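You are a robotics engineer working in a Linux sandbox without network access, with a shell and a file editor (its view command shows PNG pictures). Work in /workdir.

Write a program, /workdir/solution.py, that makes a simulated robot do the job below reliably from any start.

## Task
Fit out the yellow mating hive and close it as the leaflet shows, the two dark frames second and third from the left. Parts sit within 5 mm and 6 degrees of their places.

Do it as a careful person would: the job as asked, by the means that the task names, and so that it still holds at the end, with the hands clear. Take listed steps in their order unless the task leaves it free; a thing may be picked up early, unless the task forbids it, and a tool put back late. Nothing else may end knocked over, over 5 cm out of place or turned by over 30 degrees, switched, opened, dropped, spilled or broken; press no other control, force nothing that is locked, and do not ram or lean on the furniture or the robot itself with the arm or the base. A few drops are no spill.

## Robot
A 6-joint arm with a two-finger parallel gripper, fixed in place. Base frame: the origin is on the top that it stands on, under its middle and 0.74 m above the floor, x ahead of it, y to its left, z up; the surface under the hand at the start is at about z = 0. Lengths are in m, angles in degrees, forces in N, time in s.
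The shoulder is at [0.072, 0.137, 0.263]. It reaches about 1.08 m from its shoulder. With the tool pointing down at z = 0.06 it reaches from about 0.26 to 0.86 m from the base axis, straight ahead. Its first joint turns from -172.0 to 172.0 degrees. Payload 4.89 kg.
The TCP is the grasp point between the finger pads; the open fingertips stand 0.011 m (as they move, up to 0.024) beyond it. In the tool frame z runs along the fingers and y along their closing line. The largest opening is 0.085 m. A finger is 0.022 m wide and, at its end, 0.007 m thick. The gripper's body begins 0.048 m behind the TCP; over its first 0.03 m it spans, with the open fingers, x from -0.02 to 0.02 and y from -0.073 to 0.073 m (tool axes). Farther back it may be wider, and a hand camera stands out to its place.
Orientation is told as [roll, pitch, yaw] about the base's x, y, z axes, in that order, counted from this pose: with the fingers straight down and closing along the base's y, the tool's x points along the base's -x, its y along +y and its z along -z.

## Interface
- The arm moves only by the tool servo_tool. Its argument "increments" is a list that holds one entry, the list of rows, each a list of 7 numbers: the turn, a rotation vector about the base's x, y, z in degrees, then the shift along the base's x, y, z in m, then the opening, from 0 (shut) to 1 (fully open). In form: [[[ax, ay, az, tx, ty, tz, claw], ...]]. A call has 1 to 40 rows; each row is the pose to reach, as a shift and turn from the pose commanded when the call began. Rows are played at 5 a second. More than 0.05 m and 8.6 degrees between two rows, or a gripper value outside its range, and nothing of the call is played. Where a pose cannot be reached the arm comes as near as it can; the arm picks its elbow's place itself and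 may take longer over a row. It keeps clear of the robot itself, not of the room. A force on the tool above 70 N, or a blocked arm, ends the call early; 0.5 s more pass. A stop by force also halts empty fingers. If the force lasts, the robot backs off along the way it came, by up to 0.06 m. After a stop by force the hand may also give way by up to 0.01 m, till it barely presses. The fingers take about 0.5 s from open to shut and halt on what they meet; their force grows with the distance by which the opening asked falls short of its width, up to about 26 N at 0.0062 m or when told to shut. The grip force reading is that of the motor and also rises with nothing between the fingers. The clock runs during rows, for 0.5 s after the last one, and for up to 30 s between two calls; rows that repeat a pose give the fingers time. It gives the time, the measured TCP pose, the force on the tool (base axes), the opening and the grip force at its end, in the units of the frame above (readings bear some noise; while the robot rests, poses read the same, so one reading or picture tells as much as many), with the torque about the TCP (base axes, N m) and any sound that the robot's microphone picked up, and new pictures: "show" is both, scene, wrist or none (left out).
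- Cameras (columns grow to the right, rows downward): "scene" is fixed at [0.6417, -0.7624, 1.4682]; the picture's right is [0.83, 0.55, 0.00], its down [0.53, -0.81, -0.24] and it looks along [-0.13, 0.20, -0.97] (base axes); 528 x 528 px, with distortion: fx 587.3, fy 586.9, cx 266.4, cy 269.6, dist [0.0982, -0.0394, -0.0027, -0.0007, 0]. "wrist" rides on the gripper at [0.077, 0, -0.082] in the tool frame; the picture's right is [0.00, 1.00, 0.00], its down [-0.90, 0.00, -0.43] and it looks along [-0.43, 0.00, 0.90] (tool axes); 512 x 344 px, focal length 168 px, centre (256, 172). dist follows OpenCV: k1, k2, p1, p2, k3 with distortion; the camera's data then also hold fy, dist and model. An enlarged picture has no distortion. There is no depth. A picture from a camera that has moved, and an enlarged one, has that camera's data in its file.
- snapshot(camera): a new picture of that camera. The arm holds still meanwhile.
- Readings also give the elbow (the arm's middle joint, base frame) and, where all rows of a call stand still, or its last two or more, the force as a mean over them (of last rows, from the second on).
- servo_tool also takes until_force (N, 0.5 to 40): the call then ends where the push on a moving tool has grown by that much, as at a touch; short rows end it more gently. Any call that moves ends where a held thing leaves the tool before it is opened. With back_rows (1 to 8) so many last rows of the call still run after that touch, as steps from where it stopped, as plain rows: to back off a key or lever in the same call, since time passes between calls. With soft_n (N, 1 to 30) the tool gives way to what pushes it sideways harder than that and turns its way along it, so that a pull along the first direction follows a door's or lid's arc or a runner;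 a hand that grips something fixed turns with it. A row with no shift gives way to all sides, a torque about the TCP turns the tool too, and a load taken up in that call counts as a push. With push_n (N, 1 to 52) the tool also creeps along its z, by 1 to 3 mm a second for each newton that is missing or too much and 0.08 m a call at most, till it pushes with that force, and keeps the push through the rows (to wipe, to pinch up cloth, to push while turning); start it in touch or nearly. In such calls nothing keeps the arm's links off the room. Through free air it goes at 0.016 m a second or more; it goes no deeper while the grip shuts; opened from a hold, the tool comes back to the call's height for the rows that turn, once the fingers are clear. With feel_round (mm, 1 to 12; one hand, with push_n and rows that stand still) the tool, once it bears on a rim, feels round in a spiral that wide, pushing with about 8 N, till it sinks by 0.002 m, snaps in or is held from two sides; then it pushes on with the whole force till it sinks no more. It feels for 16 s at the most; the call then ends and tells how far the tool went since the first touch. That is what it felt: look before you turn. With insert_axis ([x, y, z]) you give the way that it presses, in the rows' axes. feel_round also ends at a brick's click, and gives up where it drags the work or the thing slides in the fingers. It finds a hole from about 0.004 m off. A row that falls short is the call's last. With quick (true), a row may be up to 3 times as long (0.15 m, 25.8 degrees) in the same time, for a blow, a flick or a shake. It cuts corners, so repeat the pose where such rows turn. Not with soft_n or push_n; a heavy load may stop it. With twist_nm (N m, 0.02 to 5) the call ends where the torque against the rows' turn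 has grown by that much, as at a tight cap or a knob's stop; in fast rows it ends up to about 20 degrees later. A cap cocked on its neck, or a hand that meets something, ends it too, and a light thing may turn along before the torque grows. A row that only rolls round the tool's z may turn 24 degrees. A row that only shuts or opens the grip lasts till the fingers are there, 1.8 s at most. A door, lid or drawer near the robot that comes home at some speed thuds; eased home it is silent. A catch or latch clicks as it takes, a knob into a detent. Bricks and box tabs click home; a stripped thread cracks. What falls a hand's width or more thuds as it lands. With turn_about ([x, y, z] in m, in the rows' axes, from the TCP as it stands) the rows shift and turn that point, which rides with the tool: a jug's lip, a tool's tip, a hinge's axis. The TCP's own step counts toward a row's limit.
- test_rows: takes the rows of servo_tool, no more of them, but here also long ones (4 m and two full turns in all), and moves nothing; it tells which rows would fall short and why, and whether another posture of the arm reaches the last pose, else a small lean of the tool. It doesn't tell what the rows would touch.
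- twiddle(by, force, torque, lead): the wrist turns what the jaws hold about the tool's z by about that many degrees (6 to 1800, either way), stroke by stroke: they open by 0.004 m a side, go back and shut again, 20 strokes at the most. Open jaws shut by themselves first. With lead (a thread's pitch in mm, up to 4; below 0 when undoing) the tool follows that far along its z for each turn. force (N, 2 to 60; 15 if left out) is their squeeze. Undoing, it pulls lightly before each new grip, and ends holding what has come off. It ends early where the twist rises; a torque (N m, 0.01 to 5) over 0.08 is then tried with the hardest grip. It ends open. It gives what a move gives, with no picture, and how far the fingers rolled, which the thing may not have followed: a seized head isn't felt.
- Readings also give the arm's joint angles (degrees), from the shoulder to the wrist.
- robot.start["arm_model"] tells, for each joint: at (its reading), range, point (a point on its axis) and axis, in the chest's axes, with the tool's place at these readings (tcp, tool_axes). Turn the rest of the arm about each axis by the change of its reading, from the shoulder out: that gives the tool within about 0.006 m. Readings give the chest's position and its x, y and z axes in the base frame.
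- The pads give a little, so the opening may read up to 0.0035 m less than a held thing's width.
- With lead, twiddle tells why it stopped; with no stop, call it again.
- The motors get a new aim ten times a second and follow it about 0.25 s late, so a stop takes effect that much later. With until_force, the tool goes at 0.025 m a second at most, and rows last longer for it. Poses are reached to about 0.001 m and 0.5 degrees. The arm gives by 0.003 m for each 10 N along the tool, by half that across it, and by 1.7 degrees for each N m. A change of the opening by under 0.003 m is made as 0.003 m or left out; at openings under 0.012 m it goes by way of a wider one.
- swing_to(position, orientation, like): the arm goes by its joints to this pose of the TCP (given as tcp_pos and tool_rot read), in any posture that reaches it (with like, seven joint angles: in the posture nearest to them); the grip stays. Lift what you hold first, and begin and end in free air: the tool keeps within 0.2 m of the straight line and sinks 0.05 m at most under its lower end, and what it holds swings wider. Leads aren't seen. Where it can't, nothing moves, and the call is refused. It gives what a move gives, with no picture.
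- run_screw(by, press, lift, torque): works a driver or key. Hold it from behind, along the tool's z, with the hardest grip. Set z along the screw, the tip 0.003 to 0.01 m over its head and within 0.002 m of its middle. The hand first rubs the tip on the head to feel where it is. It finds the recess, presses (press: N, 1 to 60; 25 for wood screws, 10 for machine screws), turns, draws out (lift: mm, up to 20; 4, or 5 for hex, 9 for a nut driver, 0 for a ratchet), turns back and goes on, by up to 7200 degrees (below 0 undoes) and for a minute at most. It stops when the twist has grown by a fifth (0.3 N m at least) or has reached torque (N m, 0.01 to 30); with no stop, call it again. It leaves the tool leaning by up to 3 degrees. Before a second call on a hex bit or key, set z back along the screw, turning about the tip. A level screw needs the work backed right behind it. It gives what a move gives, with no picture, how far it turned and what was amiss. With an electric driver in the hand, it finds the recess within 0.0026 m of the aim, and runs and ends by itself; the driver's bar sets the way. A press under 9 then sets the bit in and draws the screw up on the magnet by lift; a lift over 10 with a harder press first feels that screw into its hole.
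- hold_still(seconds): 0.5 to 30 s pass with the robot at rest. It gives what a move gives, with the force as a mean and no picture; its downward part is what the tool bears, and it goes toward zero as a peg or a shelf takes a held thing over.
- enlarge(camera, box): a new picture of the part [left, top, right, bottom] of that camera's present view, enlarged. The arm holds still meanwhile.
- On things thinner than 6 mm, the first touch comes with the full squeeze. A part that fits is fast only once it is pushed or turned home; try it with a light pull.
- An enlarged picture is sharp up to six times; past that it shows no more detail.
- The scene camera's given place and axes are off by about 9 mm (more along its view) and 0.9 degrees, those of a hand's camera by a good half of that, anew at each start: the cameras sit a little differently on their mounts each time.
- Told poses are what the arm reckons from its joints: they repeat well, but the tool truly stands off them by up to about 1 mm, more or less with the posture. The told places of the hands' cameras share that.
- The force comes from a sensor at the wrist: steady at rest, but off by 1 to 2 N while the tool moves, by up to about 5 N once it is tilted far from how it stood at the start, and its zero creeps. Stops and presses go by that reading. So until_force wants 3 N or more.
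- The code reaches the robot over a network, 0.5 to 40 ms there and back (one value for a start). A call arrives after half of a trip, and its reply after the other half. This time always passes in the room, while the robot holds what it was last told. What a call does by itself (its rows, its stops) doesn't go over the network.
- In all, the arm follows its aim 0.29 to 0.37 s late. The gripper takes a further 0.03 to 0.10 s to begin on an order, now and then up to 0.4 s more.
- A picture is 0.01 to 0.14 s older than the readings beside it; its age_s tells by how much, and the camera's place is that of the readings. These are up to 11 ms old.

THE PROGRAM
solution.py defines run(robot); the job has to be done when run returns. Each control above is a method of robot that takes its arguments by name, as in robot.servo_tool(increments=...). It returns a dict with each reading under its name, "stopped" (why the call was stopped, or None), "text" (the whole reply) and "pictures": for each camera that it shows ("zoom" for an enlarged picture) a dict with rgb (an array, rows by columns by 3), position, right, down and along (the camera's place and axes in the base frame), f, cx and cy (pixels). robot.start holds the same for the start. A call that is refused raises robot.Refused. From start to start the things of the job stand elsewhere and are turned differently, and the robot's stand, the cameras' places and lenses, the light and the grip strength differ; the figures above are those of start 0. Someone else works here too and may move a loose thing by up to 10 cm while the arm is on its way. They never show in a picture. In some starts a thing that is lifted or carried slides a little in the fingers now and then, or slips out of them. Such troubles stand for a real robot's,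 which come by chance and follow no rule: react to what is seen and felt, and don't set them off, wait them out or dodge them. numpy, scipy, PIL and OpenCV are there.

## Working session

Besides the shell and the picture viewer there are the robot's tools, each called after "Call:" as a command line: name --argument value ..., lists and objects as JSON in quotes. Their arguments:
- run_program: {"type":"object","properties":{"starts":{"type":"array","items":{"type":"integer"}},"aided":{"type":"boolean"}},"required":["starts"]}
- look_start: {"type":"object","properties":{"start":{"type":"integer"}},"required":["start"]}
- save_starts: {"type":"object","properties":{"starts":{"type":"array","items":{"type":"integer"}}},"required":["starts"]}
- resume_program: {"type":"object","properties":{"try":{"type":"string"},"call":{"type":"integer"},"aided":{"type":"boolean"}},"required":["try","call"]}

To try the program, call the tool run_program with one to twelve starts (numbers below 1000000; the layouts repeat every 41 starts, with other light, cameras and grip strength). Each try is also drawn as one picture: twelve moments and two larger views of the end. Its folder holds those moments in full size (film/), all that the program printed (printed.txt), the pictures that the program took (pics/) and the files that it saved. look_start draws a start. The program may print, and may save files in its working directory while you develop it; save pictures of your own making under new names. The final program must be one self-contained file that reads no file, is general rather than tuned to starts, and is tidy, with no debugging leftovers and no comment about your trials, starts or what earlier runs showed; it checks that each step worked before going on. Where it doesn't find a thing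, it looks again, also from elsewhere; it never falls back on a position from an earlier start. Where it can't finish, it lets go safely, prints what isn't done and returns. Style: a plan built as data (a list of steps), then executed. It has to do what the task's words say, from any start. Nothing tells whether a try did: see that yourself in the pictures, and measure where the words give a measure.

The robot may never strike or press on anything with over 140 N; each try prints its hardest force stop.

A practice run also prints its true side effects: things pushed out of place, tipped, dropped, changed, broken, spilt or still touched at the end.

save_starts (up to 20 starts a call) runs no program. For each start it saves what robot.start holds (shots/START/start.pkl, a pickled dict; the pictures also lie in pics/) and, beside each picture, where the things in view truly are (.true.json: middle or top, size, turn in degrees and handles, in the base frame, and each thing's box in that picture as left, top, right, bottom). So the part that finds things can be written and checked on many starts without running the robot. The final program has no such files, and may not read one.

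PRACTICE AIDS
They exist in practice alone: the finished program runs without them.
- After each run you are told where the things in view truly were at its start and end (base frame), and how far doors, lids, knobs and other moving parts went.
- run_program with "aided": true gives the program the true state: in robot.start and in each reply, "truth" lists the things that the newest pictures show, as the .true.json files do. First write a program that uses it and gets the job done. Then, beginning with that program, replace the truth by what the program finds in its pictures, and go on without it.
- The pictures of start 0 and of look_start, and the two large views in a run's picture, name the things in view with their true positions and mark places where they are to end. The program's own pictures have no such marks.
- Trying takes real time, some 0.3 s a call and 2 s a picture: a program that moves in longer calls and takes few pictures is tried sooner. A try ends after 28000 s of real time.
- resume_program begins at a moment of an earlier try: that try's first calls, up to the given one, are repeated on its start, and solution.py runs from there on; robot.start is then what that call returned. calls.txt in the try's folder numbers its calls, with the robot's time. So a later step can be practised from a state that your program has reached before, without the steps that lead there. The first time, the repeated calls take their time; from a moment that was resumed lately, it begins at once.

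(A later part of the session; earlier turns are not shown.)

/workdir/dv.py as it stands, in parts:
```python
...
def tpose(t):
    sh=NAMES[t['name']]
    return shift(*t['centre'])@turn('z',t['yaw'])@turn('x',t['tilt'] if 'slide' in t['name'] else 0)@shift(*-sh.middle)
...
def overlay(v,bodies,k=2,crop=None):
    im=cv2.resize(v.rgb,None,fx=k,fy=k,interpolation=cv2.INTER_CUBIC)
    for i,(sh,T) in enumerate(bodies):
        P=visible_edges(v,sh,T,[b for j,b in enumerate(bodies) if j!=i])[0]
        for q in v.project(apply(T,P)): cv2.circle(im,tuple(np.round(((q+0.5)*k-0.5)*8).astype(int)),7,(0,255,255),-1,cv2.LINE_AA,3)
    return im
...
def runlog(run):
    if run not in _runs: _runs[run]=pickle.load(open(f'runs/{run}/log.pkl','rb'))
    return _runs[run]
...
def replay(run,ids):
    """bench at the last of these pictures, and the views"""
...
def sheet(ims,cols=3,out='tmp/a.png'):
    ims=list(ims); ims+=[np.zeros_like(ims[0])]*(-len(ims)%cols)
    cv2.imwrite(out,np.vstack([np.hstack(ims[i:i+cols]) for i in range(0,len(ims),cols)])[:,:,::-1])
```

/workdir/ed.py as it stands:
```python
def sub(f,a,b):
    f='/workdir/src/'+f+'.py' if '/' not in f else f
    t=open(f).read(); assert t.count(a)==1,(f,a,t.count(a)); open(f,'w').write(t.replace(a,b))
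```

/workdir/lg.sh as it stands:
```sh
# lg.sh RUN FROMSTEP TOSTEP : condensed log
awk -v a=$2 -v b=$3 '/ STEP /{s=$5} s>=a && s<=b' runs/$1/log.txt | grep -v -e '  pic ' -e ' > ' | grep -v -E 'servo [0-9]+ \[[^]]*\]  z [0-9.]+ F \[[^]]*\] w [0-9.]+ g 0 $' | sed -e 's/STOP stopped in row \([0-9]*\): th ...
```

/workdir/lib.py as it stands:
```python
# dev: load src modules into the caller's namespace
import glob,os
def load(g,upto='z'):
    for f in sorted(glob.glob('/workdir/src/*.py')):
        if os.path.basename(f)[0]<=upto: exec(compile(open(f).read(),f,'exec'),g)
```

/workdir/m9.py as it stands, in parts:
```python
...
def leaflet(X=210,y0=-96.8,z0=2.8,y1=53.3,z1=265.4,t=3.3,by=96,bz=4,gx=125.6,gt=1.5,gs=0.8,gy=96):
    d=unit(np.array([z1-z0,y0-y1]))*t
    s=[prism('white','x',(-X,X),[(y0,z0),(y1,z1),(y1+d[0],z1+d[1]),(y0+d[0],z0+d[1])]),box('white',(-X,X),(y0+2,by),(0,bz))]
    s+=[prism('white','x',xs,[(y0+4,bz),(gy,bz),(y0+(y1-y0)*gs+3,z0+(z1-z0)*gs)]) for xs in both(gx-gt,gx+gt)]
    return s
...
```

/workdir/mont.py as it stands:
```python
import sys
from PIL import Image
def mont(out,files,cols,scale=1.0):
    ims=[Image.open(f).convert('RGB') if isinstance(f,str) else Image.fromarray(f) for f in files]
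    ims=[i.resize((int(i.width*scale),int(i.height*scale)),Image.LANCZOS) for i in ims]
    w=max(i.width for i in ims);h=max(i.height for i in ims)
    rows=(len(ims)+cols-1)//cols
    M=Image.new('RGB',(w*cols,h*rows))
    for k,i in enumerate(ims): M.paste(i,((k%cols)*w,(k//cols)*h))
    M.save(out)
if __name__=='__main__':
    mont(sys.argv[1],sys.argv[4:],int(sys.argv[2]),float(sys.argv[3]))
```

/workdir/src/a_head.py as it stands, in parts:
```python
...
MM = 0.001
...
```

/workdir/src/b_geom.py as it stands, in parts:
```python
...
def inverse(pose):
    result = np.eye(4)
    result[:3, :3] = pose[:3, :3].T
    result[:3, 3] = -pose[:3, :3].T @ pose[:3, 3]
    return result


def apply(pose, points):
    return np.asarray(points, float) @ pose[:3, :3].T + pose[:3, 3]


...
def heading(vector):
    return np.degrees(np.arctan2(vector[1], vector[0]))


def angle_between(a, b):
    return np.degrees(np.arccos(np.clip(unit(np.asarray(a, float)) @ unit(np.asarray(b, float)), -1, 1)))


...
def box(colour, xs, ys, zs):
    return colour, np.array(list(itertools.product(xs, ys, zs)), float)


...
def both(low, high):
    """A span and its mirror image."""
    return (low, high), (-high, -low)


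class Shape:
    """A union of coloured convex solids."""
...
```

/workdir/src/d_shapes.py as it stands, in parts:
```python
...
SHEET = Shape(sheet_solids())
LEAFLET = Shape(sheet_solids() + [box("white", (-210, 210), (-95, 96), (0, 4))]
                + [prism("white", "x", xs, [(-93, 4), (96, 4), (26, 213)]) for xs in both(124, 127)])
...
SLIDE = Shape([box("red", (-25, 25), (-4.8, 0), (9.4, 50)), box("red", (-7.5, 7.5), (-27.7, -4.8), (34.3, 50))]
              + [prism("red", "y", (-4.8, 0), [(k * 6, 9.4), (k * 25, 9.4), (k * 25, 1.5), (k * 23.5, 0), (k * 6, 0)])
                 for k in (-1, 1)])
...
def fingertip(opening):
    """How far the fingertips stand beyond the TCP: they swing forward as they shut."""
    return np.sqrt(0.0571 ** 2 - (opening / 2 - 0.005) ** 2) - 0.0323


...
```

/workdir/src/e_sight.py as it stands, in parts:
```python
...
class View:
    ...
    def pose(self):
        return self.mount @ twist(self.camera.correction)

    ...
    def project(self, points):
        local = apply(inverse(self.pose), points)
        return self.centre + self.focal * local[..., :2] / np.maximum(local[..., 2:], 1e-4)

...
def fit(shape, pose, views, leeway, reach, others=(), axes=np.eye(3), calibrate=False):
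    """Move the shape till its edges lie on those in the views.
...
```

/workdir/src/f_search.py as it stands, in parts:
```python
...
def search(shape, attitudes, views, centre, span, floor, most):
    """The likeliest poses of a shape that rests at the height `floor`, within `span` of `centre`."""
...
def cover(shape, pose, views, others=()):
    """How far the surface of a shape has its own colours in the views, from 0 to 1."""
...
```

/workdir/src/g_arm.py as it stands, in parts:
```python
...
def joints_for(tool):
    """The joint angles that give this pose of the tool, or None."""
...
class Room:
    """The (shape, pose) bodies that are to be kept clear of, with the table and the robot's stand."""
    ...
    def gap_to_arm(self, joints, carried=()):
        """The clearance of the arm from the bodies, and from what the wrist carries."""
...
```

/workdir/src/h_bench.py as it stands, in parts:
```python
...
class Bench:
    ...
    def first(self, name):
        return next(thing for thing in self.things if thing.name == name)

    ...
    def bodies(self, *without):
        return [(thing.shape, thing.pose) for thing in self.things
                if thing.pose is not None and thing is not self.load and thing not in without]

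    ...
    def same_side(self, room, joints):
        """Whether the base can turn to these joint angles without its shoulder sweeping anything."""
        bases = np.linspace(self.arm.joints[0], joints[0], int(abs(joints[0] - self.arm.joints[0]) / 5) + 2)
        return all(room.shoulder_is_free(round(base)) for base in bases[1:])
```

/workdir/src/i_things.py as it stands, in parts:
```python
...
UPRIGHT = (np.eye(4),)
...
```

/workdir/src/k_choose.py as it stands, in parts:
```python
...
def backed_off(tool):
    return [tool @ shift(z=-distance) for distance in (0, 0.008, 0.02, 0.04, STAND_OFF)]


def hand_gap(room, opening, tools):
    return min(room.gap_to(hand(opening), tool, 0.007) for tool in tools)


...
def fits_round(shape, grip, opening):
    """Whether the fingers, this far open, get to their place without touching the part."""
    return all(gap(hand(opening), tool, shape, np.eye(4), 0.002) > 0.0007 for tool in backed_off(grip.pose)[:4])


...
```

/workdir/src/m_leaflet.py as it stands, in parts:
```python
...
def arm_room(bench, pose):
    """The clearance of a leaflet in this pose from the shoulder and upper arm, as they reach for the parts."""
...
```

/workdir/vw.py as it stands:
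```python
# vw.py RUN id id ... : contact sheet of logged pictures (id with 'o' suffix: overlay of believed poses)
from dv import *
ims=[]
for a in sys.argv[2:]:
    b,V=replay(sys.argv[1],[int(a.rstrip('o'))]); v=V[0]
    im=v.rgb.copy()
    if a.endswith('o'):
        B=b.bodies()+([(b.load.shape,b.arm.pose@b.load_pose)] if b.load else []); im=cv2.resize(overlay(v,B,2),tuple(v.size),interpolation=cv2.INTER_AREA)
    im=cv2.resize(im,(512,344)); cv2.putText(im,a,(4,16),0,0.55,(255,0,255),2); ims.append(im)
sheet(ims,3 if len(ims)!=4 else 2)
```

View /workdir/tmp/a.png

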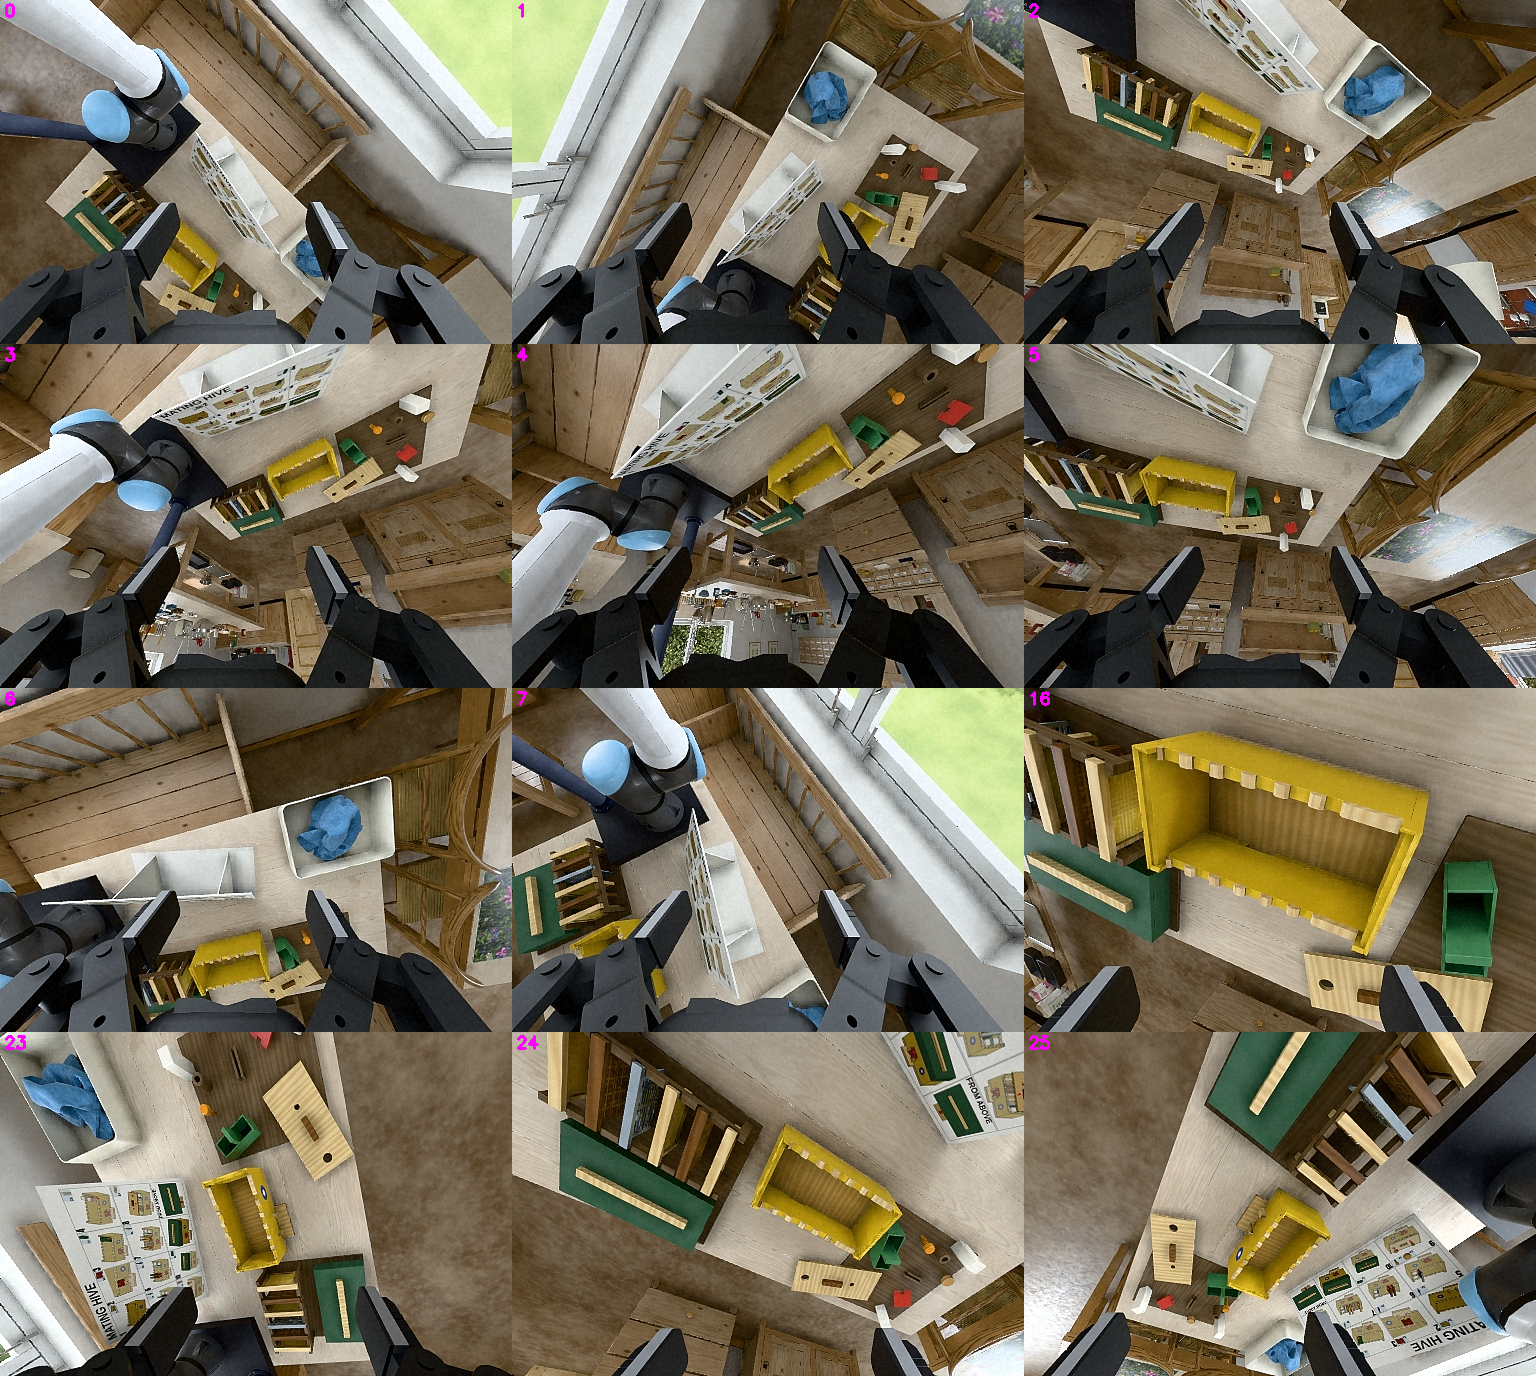

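```bash
cd /workdir && python - <<'E'
from dv import *
b,V=replay('015_start0',list(range(16)))
print(b.camera.correction, runlog('015_start0')[0][15]['state']['gains'])
T=tpose(V[0].truth['leaflet'][0]); print(V[0].truth['leaflet'])
lf=b.leaflet
for ids in (range(8),range(16)):
    W=[V[i] for i in ids]
    m=fit(SHEET,T,W,(10,10,.3,.2,.2,8),0.01,b.bodies(lf)); print('true',m.quality,cover(SHEET,m.pose,W,b.bodies(lf)),(m.pose-T)[:3,3]*1e3)
    m=fit(LEAFLET,T,W,(10,10,.3,.2,.2,8),0.01,b.bodies(lf)); print('true full',m.quality,cover(LEAFLET,m.pose,W,b.bodies(lf)),(m.pose-T)[:3,3]*1e3)
    for S in (SHEET,LEAFLET):
        G=search(S,UPRIGHT,W,(0.5,0),0.65,0,7); print([ (np.round((g-T)[:2,3]*1e3).astype(int).tolist(),int(heading((inverse(T)@g)[:3,0]))) for g in G])
print([round(fit(SHEET,T,[v],(1,1,.3,.2,.2,.3),0.003,b.bodies(lf)).quality,2) for v in V])
ims=[]
for i in (0,1,3,6):
    v=V[i]; ims.append(cv2.resize(overlay(v,[(LEAFLET,T)],2),(768,516),interpolation=cv2.INTER_AREA))
sheet(ims,2)
E
```

```text
[ 0.007 -0.     0.005 -0.005 -0.002  0.004] [1.012 1.    0.982]
[{'name': 'mating hive leaflet', 'centre': [0.421, 0.024, 0.133], 'size': [0.42, 0.193, 0.265], 'yaw': -12.0, 'tilt': 0, 'foot_top_z': [0.0, 0.265], 'n': 0}]
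true 0.46644121442490455 0.6878275811054918 [-0.557  0.244 -0.122]
true full 0.5261484052260356 0.776957697319053 [ 0.471  0.355 -0.209]
[([-9, 16], -180), ([301, 643], -3), ([474, 569], -20), ([373, 619], -3), ([15, 30], -11), ([4, 56], 20), ([380, 435], -164)]
[([7, 0], 3), ([7, -1], -180), ([163, -37], -180), ([439, 503], -156), ([403, 516], 36), ([-89, 539], -164), ([451, 576], 3)]
true 0.48261377531415284 0.6539275750017239 [ 0.348 -1.114 -0.664]
true full 0.5328363221491966 0.7470831805666395 [ 0.224 -0.509 -0.646]
[([-9, 16], -180), ([15, 30], -11), ([373, 619], -3), ([457, 595], -3), ([380, 435], -164), ([366, 603], 52), ([697, 547], 27)]
[([7, 0], 3), ([7, -1], -180), ([163, -37], -180), ([439, 503], -156), ([163, -24], 3), ([727, 551], -148), ([463, 528], 27)]
[np.float64(0.46), np.float64(0.43), np.float64(0.46), np.float64(0.49), np.float64(0.48), np.float64(0.36), np.float64(0.4), np.float64(0.46), np.float64(0.51), np.float64(0.42), np.float64(0.5), np.float64(0.52), np.float64(0.5), np.float64(0.46), np.float64(0.44), np.float64(0.5)]
```

View /workdir/tmp/a.png

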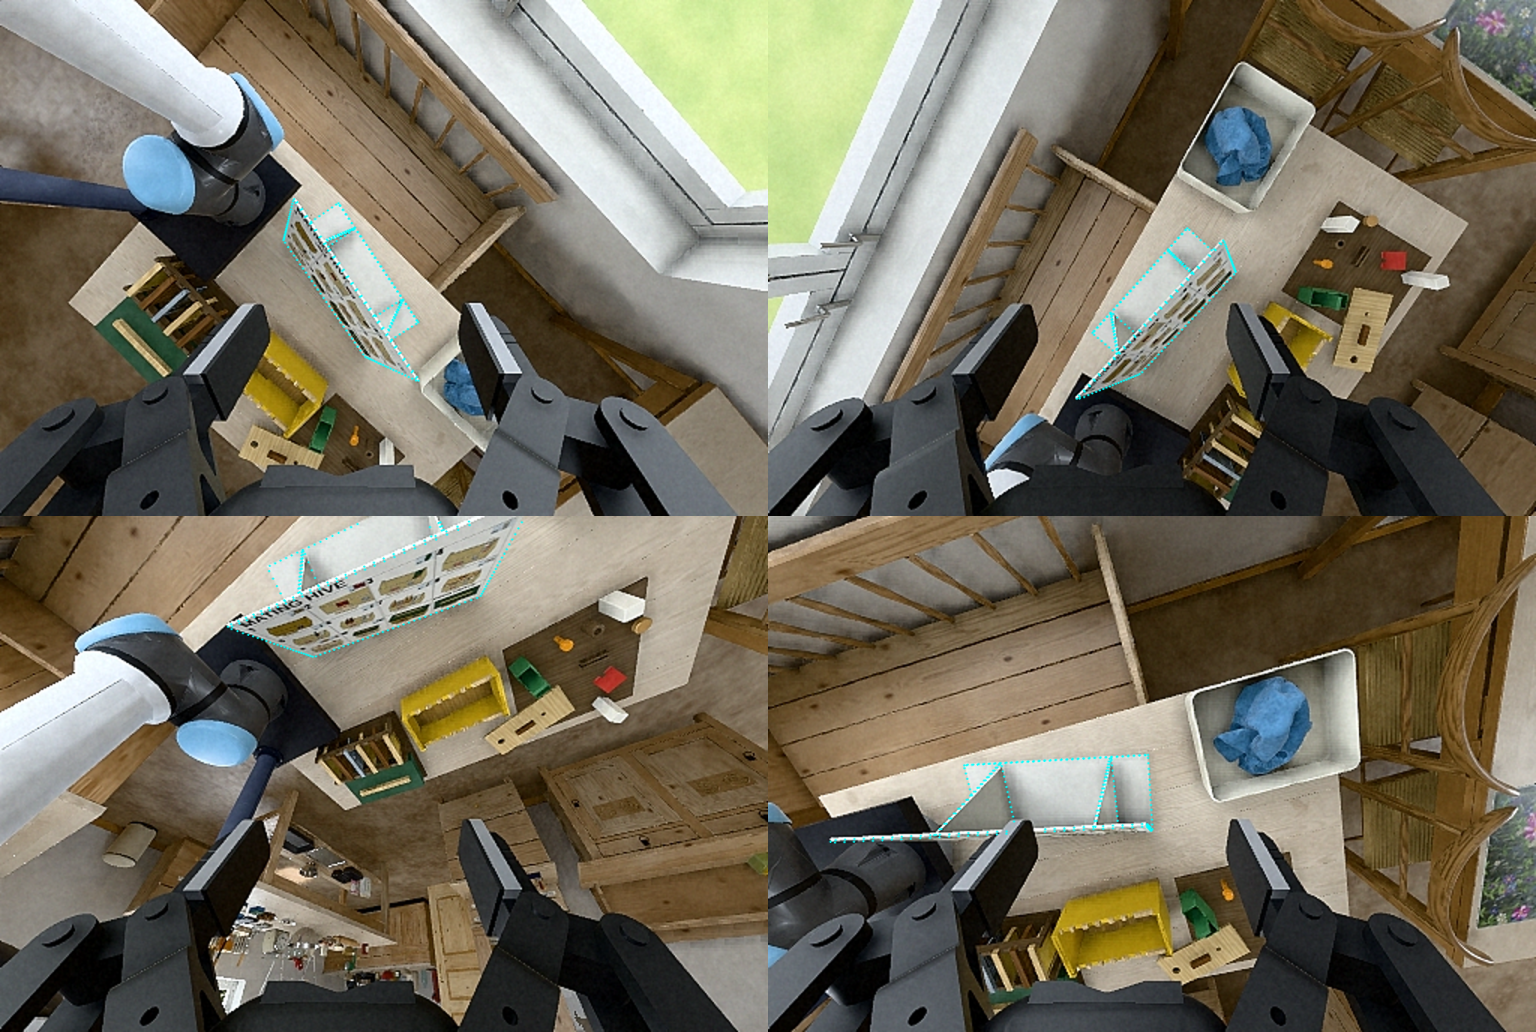

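```bash
cd /workdir && bash lg.sh 015_start0 5 6 | grep -v recognise | cut -c1-150 | head -24; bash lg.sh 015_start13 0 3 | cut -c1-160 | head -36 | cut -d' ' -f5-; python vw.py 015_start13 12o 18o 19o 20
```

```text
 113 298 318 STEP 5 put a candy block in the feeder's front half
 117 305 328 transfer candy block to hive final cost 4.7 lean 0,0 width 28.4 open 52.4 rise 30 drop 15 grip [-0.0 0.0 106.8] 2s
 120 316 336 servo 17 [-1 0 -65] u4.0 z 112.7 F [0.2 0.0 0.9] w 52.5 g 0 
 121 317 338 servo 3 [0 0 0] z 112.8 F [0.6 0.2 0.6] w 28.8 g 26 
 122 320 341 servo 8 [0 0 30] u12 z 142.9 F [0.4 -0.2 -0.9] w 28.8 g 26 
 123 326 349 servo 27 [-298 -71 96] z 238.8 F [-0.1 0.3 -1.1] w 28.8 g 25 
 125 326 350 load candy block [48, 49] q [0.81] moved [-0.3 1.2 1.0] [-0.0 0.6 0.3] err[1.7 -1.0 -3.1] dyaw -0.2 tilt 0.8/0.0
 126 335 361 servo 40 [-1 1 -90] u4.0 z 149.0 F [0.5 -0.3 -0.9] w 28.8 g 26 
 127 337 364 servo 7 [0 0 -14] u4.0 z 135.1 F [0.4 -0.2 -0.5] w 28.8 g 26 
 128 339 367 servo 7 [-0 1 -6] u4.0 z 130.1 F [0.5 -0.4 1.1] w 28.8 g 25 TOUCH7
 130 344 371 servo 14 [-0 0 65] u8 z 195.3 F [0.1 -0.3 0.1] w 34.4 g 0 
 131 344 372 sits_well candy block True q [0.60] off [1.5] 3.7 err[1.0 1.6 -0.9] dyaw -0.7 tilt 0.2/0.0
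 131 344 372 STEP 6 put a candy block in the feeder's back half
 135 352 380 transfer candy block to hive final cost 5.3 lean 12,11 width 28.4 open 52.4 rise 30 drop 15 grip [0.0 -3.5 106.4] 1s
 139 364 389 servo 18 [10 -7 -64] u4.0 z 112.7 F [0.1 -0.7 0.7] w 52.5 g 0 
 140 366 392 servo 3 [0 0 0] z 113.2 F [-0.3 -0.2 1.0] w 29.2 g 26 
 141 367 394 servo 8 [0 0 30] u12 z 133.9 F [-0.2 -0.4 -0.4] w 0.0 g 21 STOP stopped in row 6: the held thing left the tool; the commanded pose is now
 141 367 394 TROUBLE the candy block did not come up
 142 371 397 servo 14 [-11 9 63] u8 z 197.1 F [0.1 -0.8 0.0] w 0.0 g 21 
 143 374 400 servo 12 [-268 172 95] z 292.5 F [1.2 0.7 0.4] w 0.0 g 21 
 145 377 404 servo 13 [-173 122 -3] z 289.4 F [0.4 -0.8 0.5] w 0.0 g 21 
 147 382 408 servo 16 [392 -268 -76] z 213.6 F [0.1 -0.9 0.6] w 0.0 g 21 
 149 385 412 servo 13 [71 51 -8] z 205.4 F [0.1 0.0 0.7] w 0.0 g 21 
 150 385 413 transfer candy block to hive final cost 5.3 lean 12,11 width 28.4 open 52.4 rise 30 drop 15 grip [0.0 -3.5 106.4] 1s
STEP 0 find the hive and its parts
recognise hive [0, 1, 2, 3, 4, 5, 6, 7] True q [0.27 0.36 0.27 0.05] [693 -30 60] err[1.5 -1.5 0.6] dyaw -0.0 tilt 0.1/0.0 3s
calibrate [0.3 0.2 1.2] [-0.00 0.01 -0.24] err[1.0 -0.9 0.9] dyaw 0.1 tilt 0.1/0.0
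recognise basin [0, 1, 2, 3, 4, 5, 6, 7] True q [0.14 0.34 0.33 0.20] [621 637 49] 1s
recognise leaflet [0, 1, 2, 3, 4, 5, 6, 7] True q [0.14 0.48 0.23 0.21] [315 329 132] 1s
recognise roof [0, 1, 2, 3, 4, 5, 6, 7] True q [0.74 0.17 0.16 0.16] [547 -248 39] err[-0.4 -1.1 0.5] dyaw -0.2 tilt 0.6/0.0 1s
recognise crown board [0, 1, 2, 3, 4, 5, 6, 7] True q [0.42 0.51 0.23 0.20] [998 199 20] err[-0.2 -0.1 0.7] dyaw -0.4 tilt 1.2/0.0 1s
recognise parts board [0, 1, 2, 3, 4, 5, 6, 7] True q [0.29 0.34 0.29 0.23] [881 215 27] 1s
recognise feeder [0, 1, 2, 3, 4, 5, 6, 7] True q [0.59 0.29 0.21 0.19] [787 168 52] err[0.4 2.0 -3.7] dyaw 1.8 tilt 2.6/0.0 1s
recognise candy block [0, 1, 2, 3, 4, 5, 6, 7] True q [0.60 0.60 0.59 0.54] [768 278 47] err[0.9 5.0 -5.8] dyaw -13.1 tilt 1.0/0.0 1s
recognise candy block [0, 1, 2, 3, 4, 5, 6, 7] True q [0.20 0.59 0.54 0.52] [715 266 48] err[1.1 2.7 -4.5] dyaw 2.4 tilt 1.1/0.0 1s
recognise queen cage [0, 1, 2, 3, 4, 5, 6, 7] True q [0.66 0.28 0.26 0.17] [832 233 35] err[1.2 1.9 -2.0] dyaw 0.0 tilt 1.8/0.0 2s
recognise entrance slide [0, 1, 2, 3, 4, 5, 6, 7] True q [0.59 0.54 0.54 0.52] [861 283 12] err[0.8 -0.4 -2.1] dyaw -4.8 tilt 58.2/54.0 5s
recognise cork [0, 1, 2, 3, 4, 5, 6, 7] True q [0.63 0.05 0.05 0.04] [882 408 16] err[0.4 3.4 -3.3] dyaw 0.0 tilt 1.1/0.0 2s
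recognise excluder [0, 1, 2, 3, 4, 5, 6, 7] True q [0.58 0.03 0.01 0.00] [335 -195 55] err[-5.0 -2.0 -1.5] dyaw 0.5 tilt 4.1/0.0 1s
recognise frame rack [0, 1, 2, 3, 4, 5, 6, 7] True q [0.12 0.55 0.13 0.12] [419 -240 49] 2s
STEP 1 make room for the arm
recognise leaflet [8, 9] True q [0.49] [317 327 132] err[0.5 -1.3 -0.8] dyaw 0.1 tilt 0.3/0.0 0s
servo 16 [23 -24 -57] u4.0 z 258.6 F [-0.8 -2.5 0.8] w 40.5 g 0 
servo 3 [0 0 0] z 258.5 F [-1.1 -1.8 0.4] w 2.9 g 32 
servo 3 [0 0 5] z 262.7 F [-0.6 -2.3 -3.0] w 2.9 g 33 
servo 12 [6 5 1] u5.0 z 264.6 F [-0.4 -2.3 -2.9] w 2.9 g 32 
servo 4 [0 0 -5] z 259.7 F [-0.3 -2.0 -1.9] w 2.9 g 33 
servo 15 [-19 27 56] u8 z 315.1 F [-0.4 -2.0 -0.3] w 40.0 g 0 
recognise leaflet [10, 11] True q [0.53] [317 328 134] err[0.3 -0.6 0.7] dyaw 0.8 tilt 0.2/0.0 0s
STEP 2 take stock
recognise hive [12, 13, 14, 15] True q [0.42 0.42 0.26 0.26] [691 -30 60] err[-0.1 -0.9 1.1] dyaw 0.2 tilt 0.1/0.0 4s
calibrate [-0.1 0.2 2.2] [0.02 0.06 -0.24] err[-0.0 -0.8 0.9] dyaw 0.2 tilt 0.1/0.0
recognise crown board [16, 17, 18] True q [0.63] [998 199 19] err[-0.2 -0.1 0.0] dyaw -0.3 tilt 0.7/0.0 0s
recognise parts board [16, 17, 18] True q [0.58] [879 215 26] 0s
recognise feeder [16, 17, 18] True q [0.55] [786 165 55] err[-0.7 -0.7 -0.9] dyaw -0.1 tilt 0.3/0.0 0s
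recognise candy block [16, 17, 18] True q [0.79] [766 272 52] err[-1.5 -1.0 -0.6] dyaw -0.2 tilt 0.6/0.0 0s
recognise candy block [16, 17, 18] True q [0.65] [713 262 52] err[-0.8 -1.2 -0.8] dyaw 0.1 tilt 0.1/0.0 0s
recognise queen cage [16, 17, 18] True q [0.55] [830 231 37] err[-1.1 -0.4 0.5] dyaw 0.0 tilt 0.2/0.0 0s
recognise entrance slide [16, 17, 18] True q [0.72] [859 282 14] err[-0.9 -1.1 0.4] dyaw -0.6 tilt 53.8/54.0 0s
recognise cork [16, 17, 18] True q [0.64] [880 404 18] err[-1.6 -0.8 -0.7] dyaw 0.0 tilt 1.8/0.0 0s
```

View /workdir/tmp/a.png

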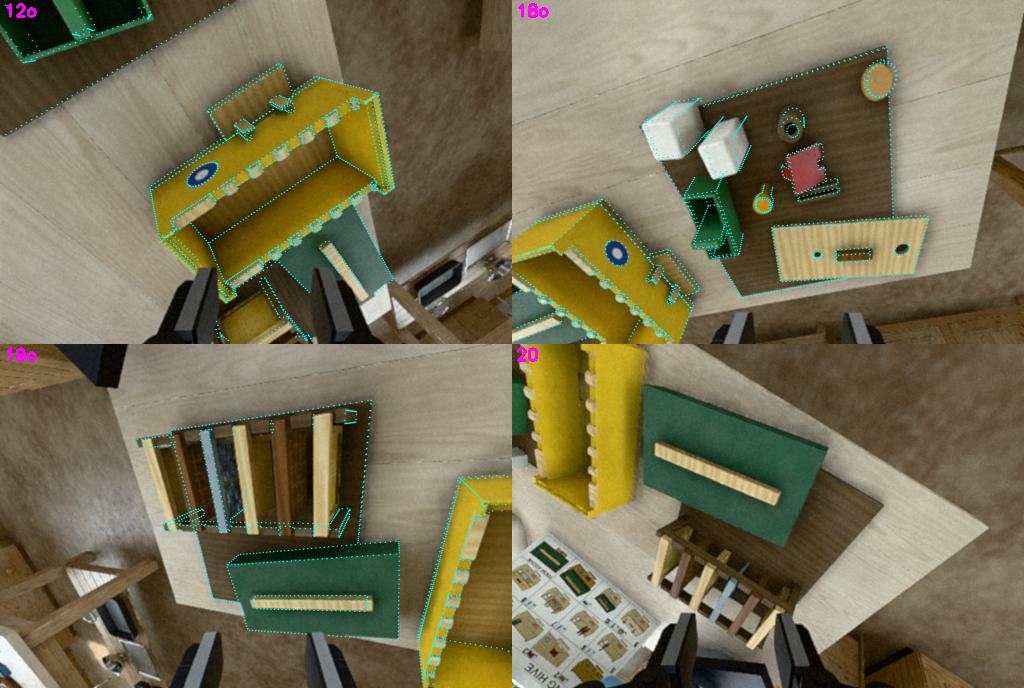

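```bash
cd /workdir && python - <<'E'
from dv import *
b,V=replay('015_start13',[24]); t=b.first('entrance slide'); print(t.pose, arm_room(b,b.leaflet.pose))
room=Room(b.bodies(t)); n=0
for g in t.kind.grips:
    tool=t.pose@g.pose
    if angle_between(tool[:3,2],(0,0,-1))<50:
        J=joints_for(tool); 
        print('w%d slant %d'%(g.width*1e3,angle_between(tool[:3,2],(0,0,-1))), None if J is None else (J.round().astype(int),round(room.gap_to_arm(J)*1e3),b.same_side(room,J),round(hand_gap(room,g.width+0.008,backed_off(tool))*1e3,1),fits_round(SLIDE,g,g.width+.003))) if g.cost in (0,0.5) else 0
E
```

```text
[[ 0.699  0.425 -0.574  0.879]
 [-0.715  0.411 -0.566  0.302]
 [-0.005  0.806  0.591  0.011]
 [ 0.     0.     0.     1.   ]] 0.012404132419222648
w15 slant 46 None
w15 slant 46 None
w15 slant 36 None
w15 slant 36 None
w15 slant 26 None
w15 slant 26 None
w15 slant 16 (array([ 12,  74,  28,  88,  98, 149]), 22, True, np.float64(2.4), False)
w15 slant 16 (array([ 12,  74,  28,  88,  98, -31]), 22, True, np.float64(2.4), False)
w15 slant 6 (array([ 11,  65,  47, 107,  93, 146]), 30, True, np.float64(3.4), False)
w15 slant 6 (array([ 11,  65,  47, 107,  93, -34]), 30, True, np.float64(3.4), False)
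w15 slant 3 (array([  9,  60,  60, 123,  88, 145]), 30, True, np.float64(3.5), False)
w15 slant 3 (array([  9,  60,  60, 123,  88, -35]), 30, True, np.float64(3.5), False)
w15 slant 13 (array([  7,  57,  71, 138,  81, 143]), 30, True, np.float64(-1.8), False)
w15 slant 13 (array([  7,  57,  71, 138,  81, -37]), 30, True, np.float64(-7.8), False)
w15 slant 23 (array([  5,  56,  78, 153,  75, 143]), 30, True, np.float64(-6.2), False)
w15 slant 23 (array([  5,  56,  78, 153,  75, -37]), 30, True, np.float64(-17.8), False)
w15 slant 33 (array([  3,  56,  84, 167,  68, 144]), 28, True, np.float64(-13.2), False)
w15 slant 33 (array([  3,  56,  84, 167,  68, -36]), 28, True, np.float64(-19.8), False)
w15 slant 43 (array([  1,  59,  88, 182,  61, 146]), -15, True, np.float64(-13.6), True)
w15 slant 43 (array([  1,  59,  88, 182,  61, -34]), -15, True, np.float64(-19.7), True)
w50 slant 36 None
w50 slant 36 None
w50 slant 21 None
w50 slant 21 None
w50 slant 6 (array([ 11,  67,  43, 105,  93, 147]), 29, True, np.float64(-3.4), True)
w50 slant 6 (array([ 11,  67,  43, 105,  93, -33]), 29, True, np.float64(-3.4), True)
w50 slant 8 (array([  8,  59,  63, 129,  85, 144]), 30, True, np.float64(-2.0), True)
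w50 slant 8 (array([  8,  59,  63, 129,  85, -36]), 30, True, np.float64(-2.0), True)
w50 slant 23 (array([  6,  56,  76, 151,  75, 144]), 30, True, np.float64(-1.4), True)
w50 slant 23 (array([  6,  56,  76, 151,  75, -36]), 30, True, np.float64(-17.1), True)
w50 slant 38 (array([  3,  58,  84, 173,  65, 145]), 16, True, np.float64(-11.8), True)
w50 slant 38 (array([  3,  58,  84, 173,  65, -35]), 16, True, np.float64(-19.9), True)
```

```bash
cd /workdir && python - <<'E'
from ed import sub
sub('e_sight','''        self.correction = np.zeros(6)
''','''        self.correction, self.certainty = np.zeros(6), np.diag(np.array([6 * MM] * 3 + [0.012] * 3) ** -2.0)
''')
sub('e_sight','''    spread = np.concatenate([np.multiply(leeway, [MM] * 3 + [np.radians(1)] * 3),
                             np.array([4 * MM, 4 * MM, 6 * MM, 0.012, 0.012, 0.012]) * (1 if calibrate else 1e-6)])
    moved = np.concatenate([np.zeros(6), camera.correction * calibrate])
''','''    prior = block_diag(np.diag(np.multiply(leeway, [MM] * 3 + [np.radians(1)] * 3) ** -2.0),
                       camera.certainty * (1 if calibrate else 1e10))
    moved = np.zeros(12)
''')
sub('e_sight','np.diag(spread ** -2.0), -moved / spread ** 2, [','prior.copy(), -prior @ moved, [')
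sub('e_sight','''            camera.correction = moved[6:].copy()
''','''            camera.correction = camera.correction + step[6:]
            camera.certainty = np.linalg.inv(np.linalg.inv(normal)[6:, 6:])
''')
sub('a_head','from scipy.ndimage','from scipy.linalg import block_diag\nfrom scipy.ndimage')
E
python - <<'E'
from dv import *
ims=[]
for run,i in (('015_start0',16),('015_start13',12),('013_start24',8),('013_start24',0)):
    b,V=replay(run,[i]); v=V[0]; T=b.arm.pose
    tip=fingertip(0.0853)/MM; h=42.65
    P=Shape([box("blue",(-11,11),ys,(tip-37.5,tip)) for ys in both(h+1.25,h+7.5)]+[box("black",(-11,11),ys,(tip-37.5,tip)) for ys in both(h,h+1.25)])
    v.foreground=[]; im=overlay(v,[(P,T)],4); q=v.project(apply(T,[(11,-46,tip-10),(11,46,tip-10)]*np.array(MM)))*4
    im=cv2.copyMakeBorder(im,200,200,200,200,0)
    for x in q.astype(int): ims.append(im[x[1]+20:x[1]+380,x[0]+20:x[0]+380])
    print(v.focal,tip)
sheet(ims,4)
E
```

```text
321.4 10.628865580166444
290.7 10.628865580166444
297.9 10.628865580166444
168.2 10.628865580166444
```

```bash
cd /workdir; ls; ls src exp tmp runs 2>/dev/null | head -150; wc -l src/*.py
```

```text
build.py
dev.py
dv.py
ed.py
ev.sh
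exp
lg.sh
lib.py
m1.py
m10.py
m2.py
m3.py
m4.py
m5.py
m6.py
m7.py
m8.py
m9.py
mfit.py
mont.py
pics
resume.py
runs
shots
solution.py
src
start0
t1.py
t10.py
t11.py
t12.py
t2.py
t3.py
t4.py
t5.py
t6.py
t7.py
t8.py
t9.py
tmp
v1.py
v2.py
v3.py
v4.py
v5.py
v6.py
v7.py
vw.py
exp:
base.py
e1.py
e2.py
e3.py
e4.py
e5.py
e6.py
log.py
s1.py

runs:
003_start0
004_start8
005_start1
005_start13
005_start15
005_start18
005_start24
005_start7
005_start8
006_start16
007_start0
007_start1
007_start11
007_start15
007_start18
007_start22
007_start25
007_start3
007_start5
007_start9
008_start9
009_start9
010_start18
011_start0
011_start1
011_start10
011_start13
011_start15
011_start18
011_start20
011_start24
012_start24
013_start24
014_start24
015_start0
015_start13

src:
a_head.py
b_geom.py
c_colours.py
d_shapes.py
e_sight.py
f_search.py
g_arm.py
h_bench.py
i_things.py
j_find.py
k_choose.py
l_hands.py
m_leaflet.py
z_main.py

tmp:
D.pkl
R.pkl
T16.npy
X.pkl
a.png
b.png
c.png
prof
res.py
stop.py
x16.npy
x16b.npy
x16c.npy
   23 src/a_head.py
  162 src/b_geom.py
   55 src/c_colours.py
  107 src/d_shapes.py
  164 src/e_sight.py
   89 src/f_search.py
  165 src/g_arm.py
  110 src/h_bench.py
   76 src/i_things.py
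  122 src/j_find.py
  165 src/k_choose.py
  198 src/l_hands.py
   71 src/m_leaflet.py
   52 src/z_main.py
 1559 total
```

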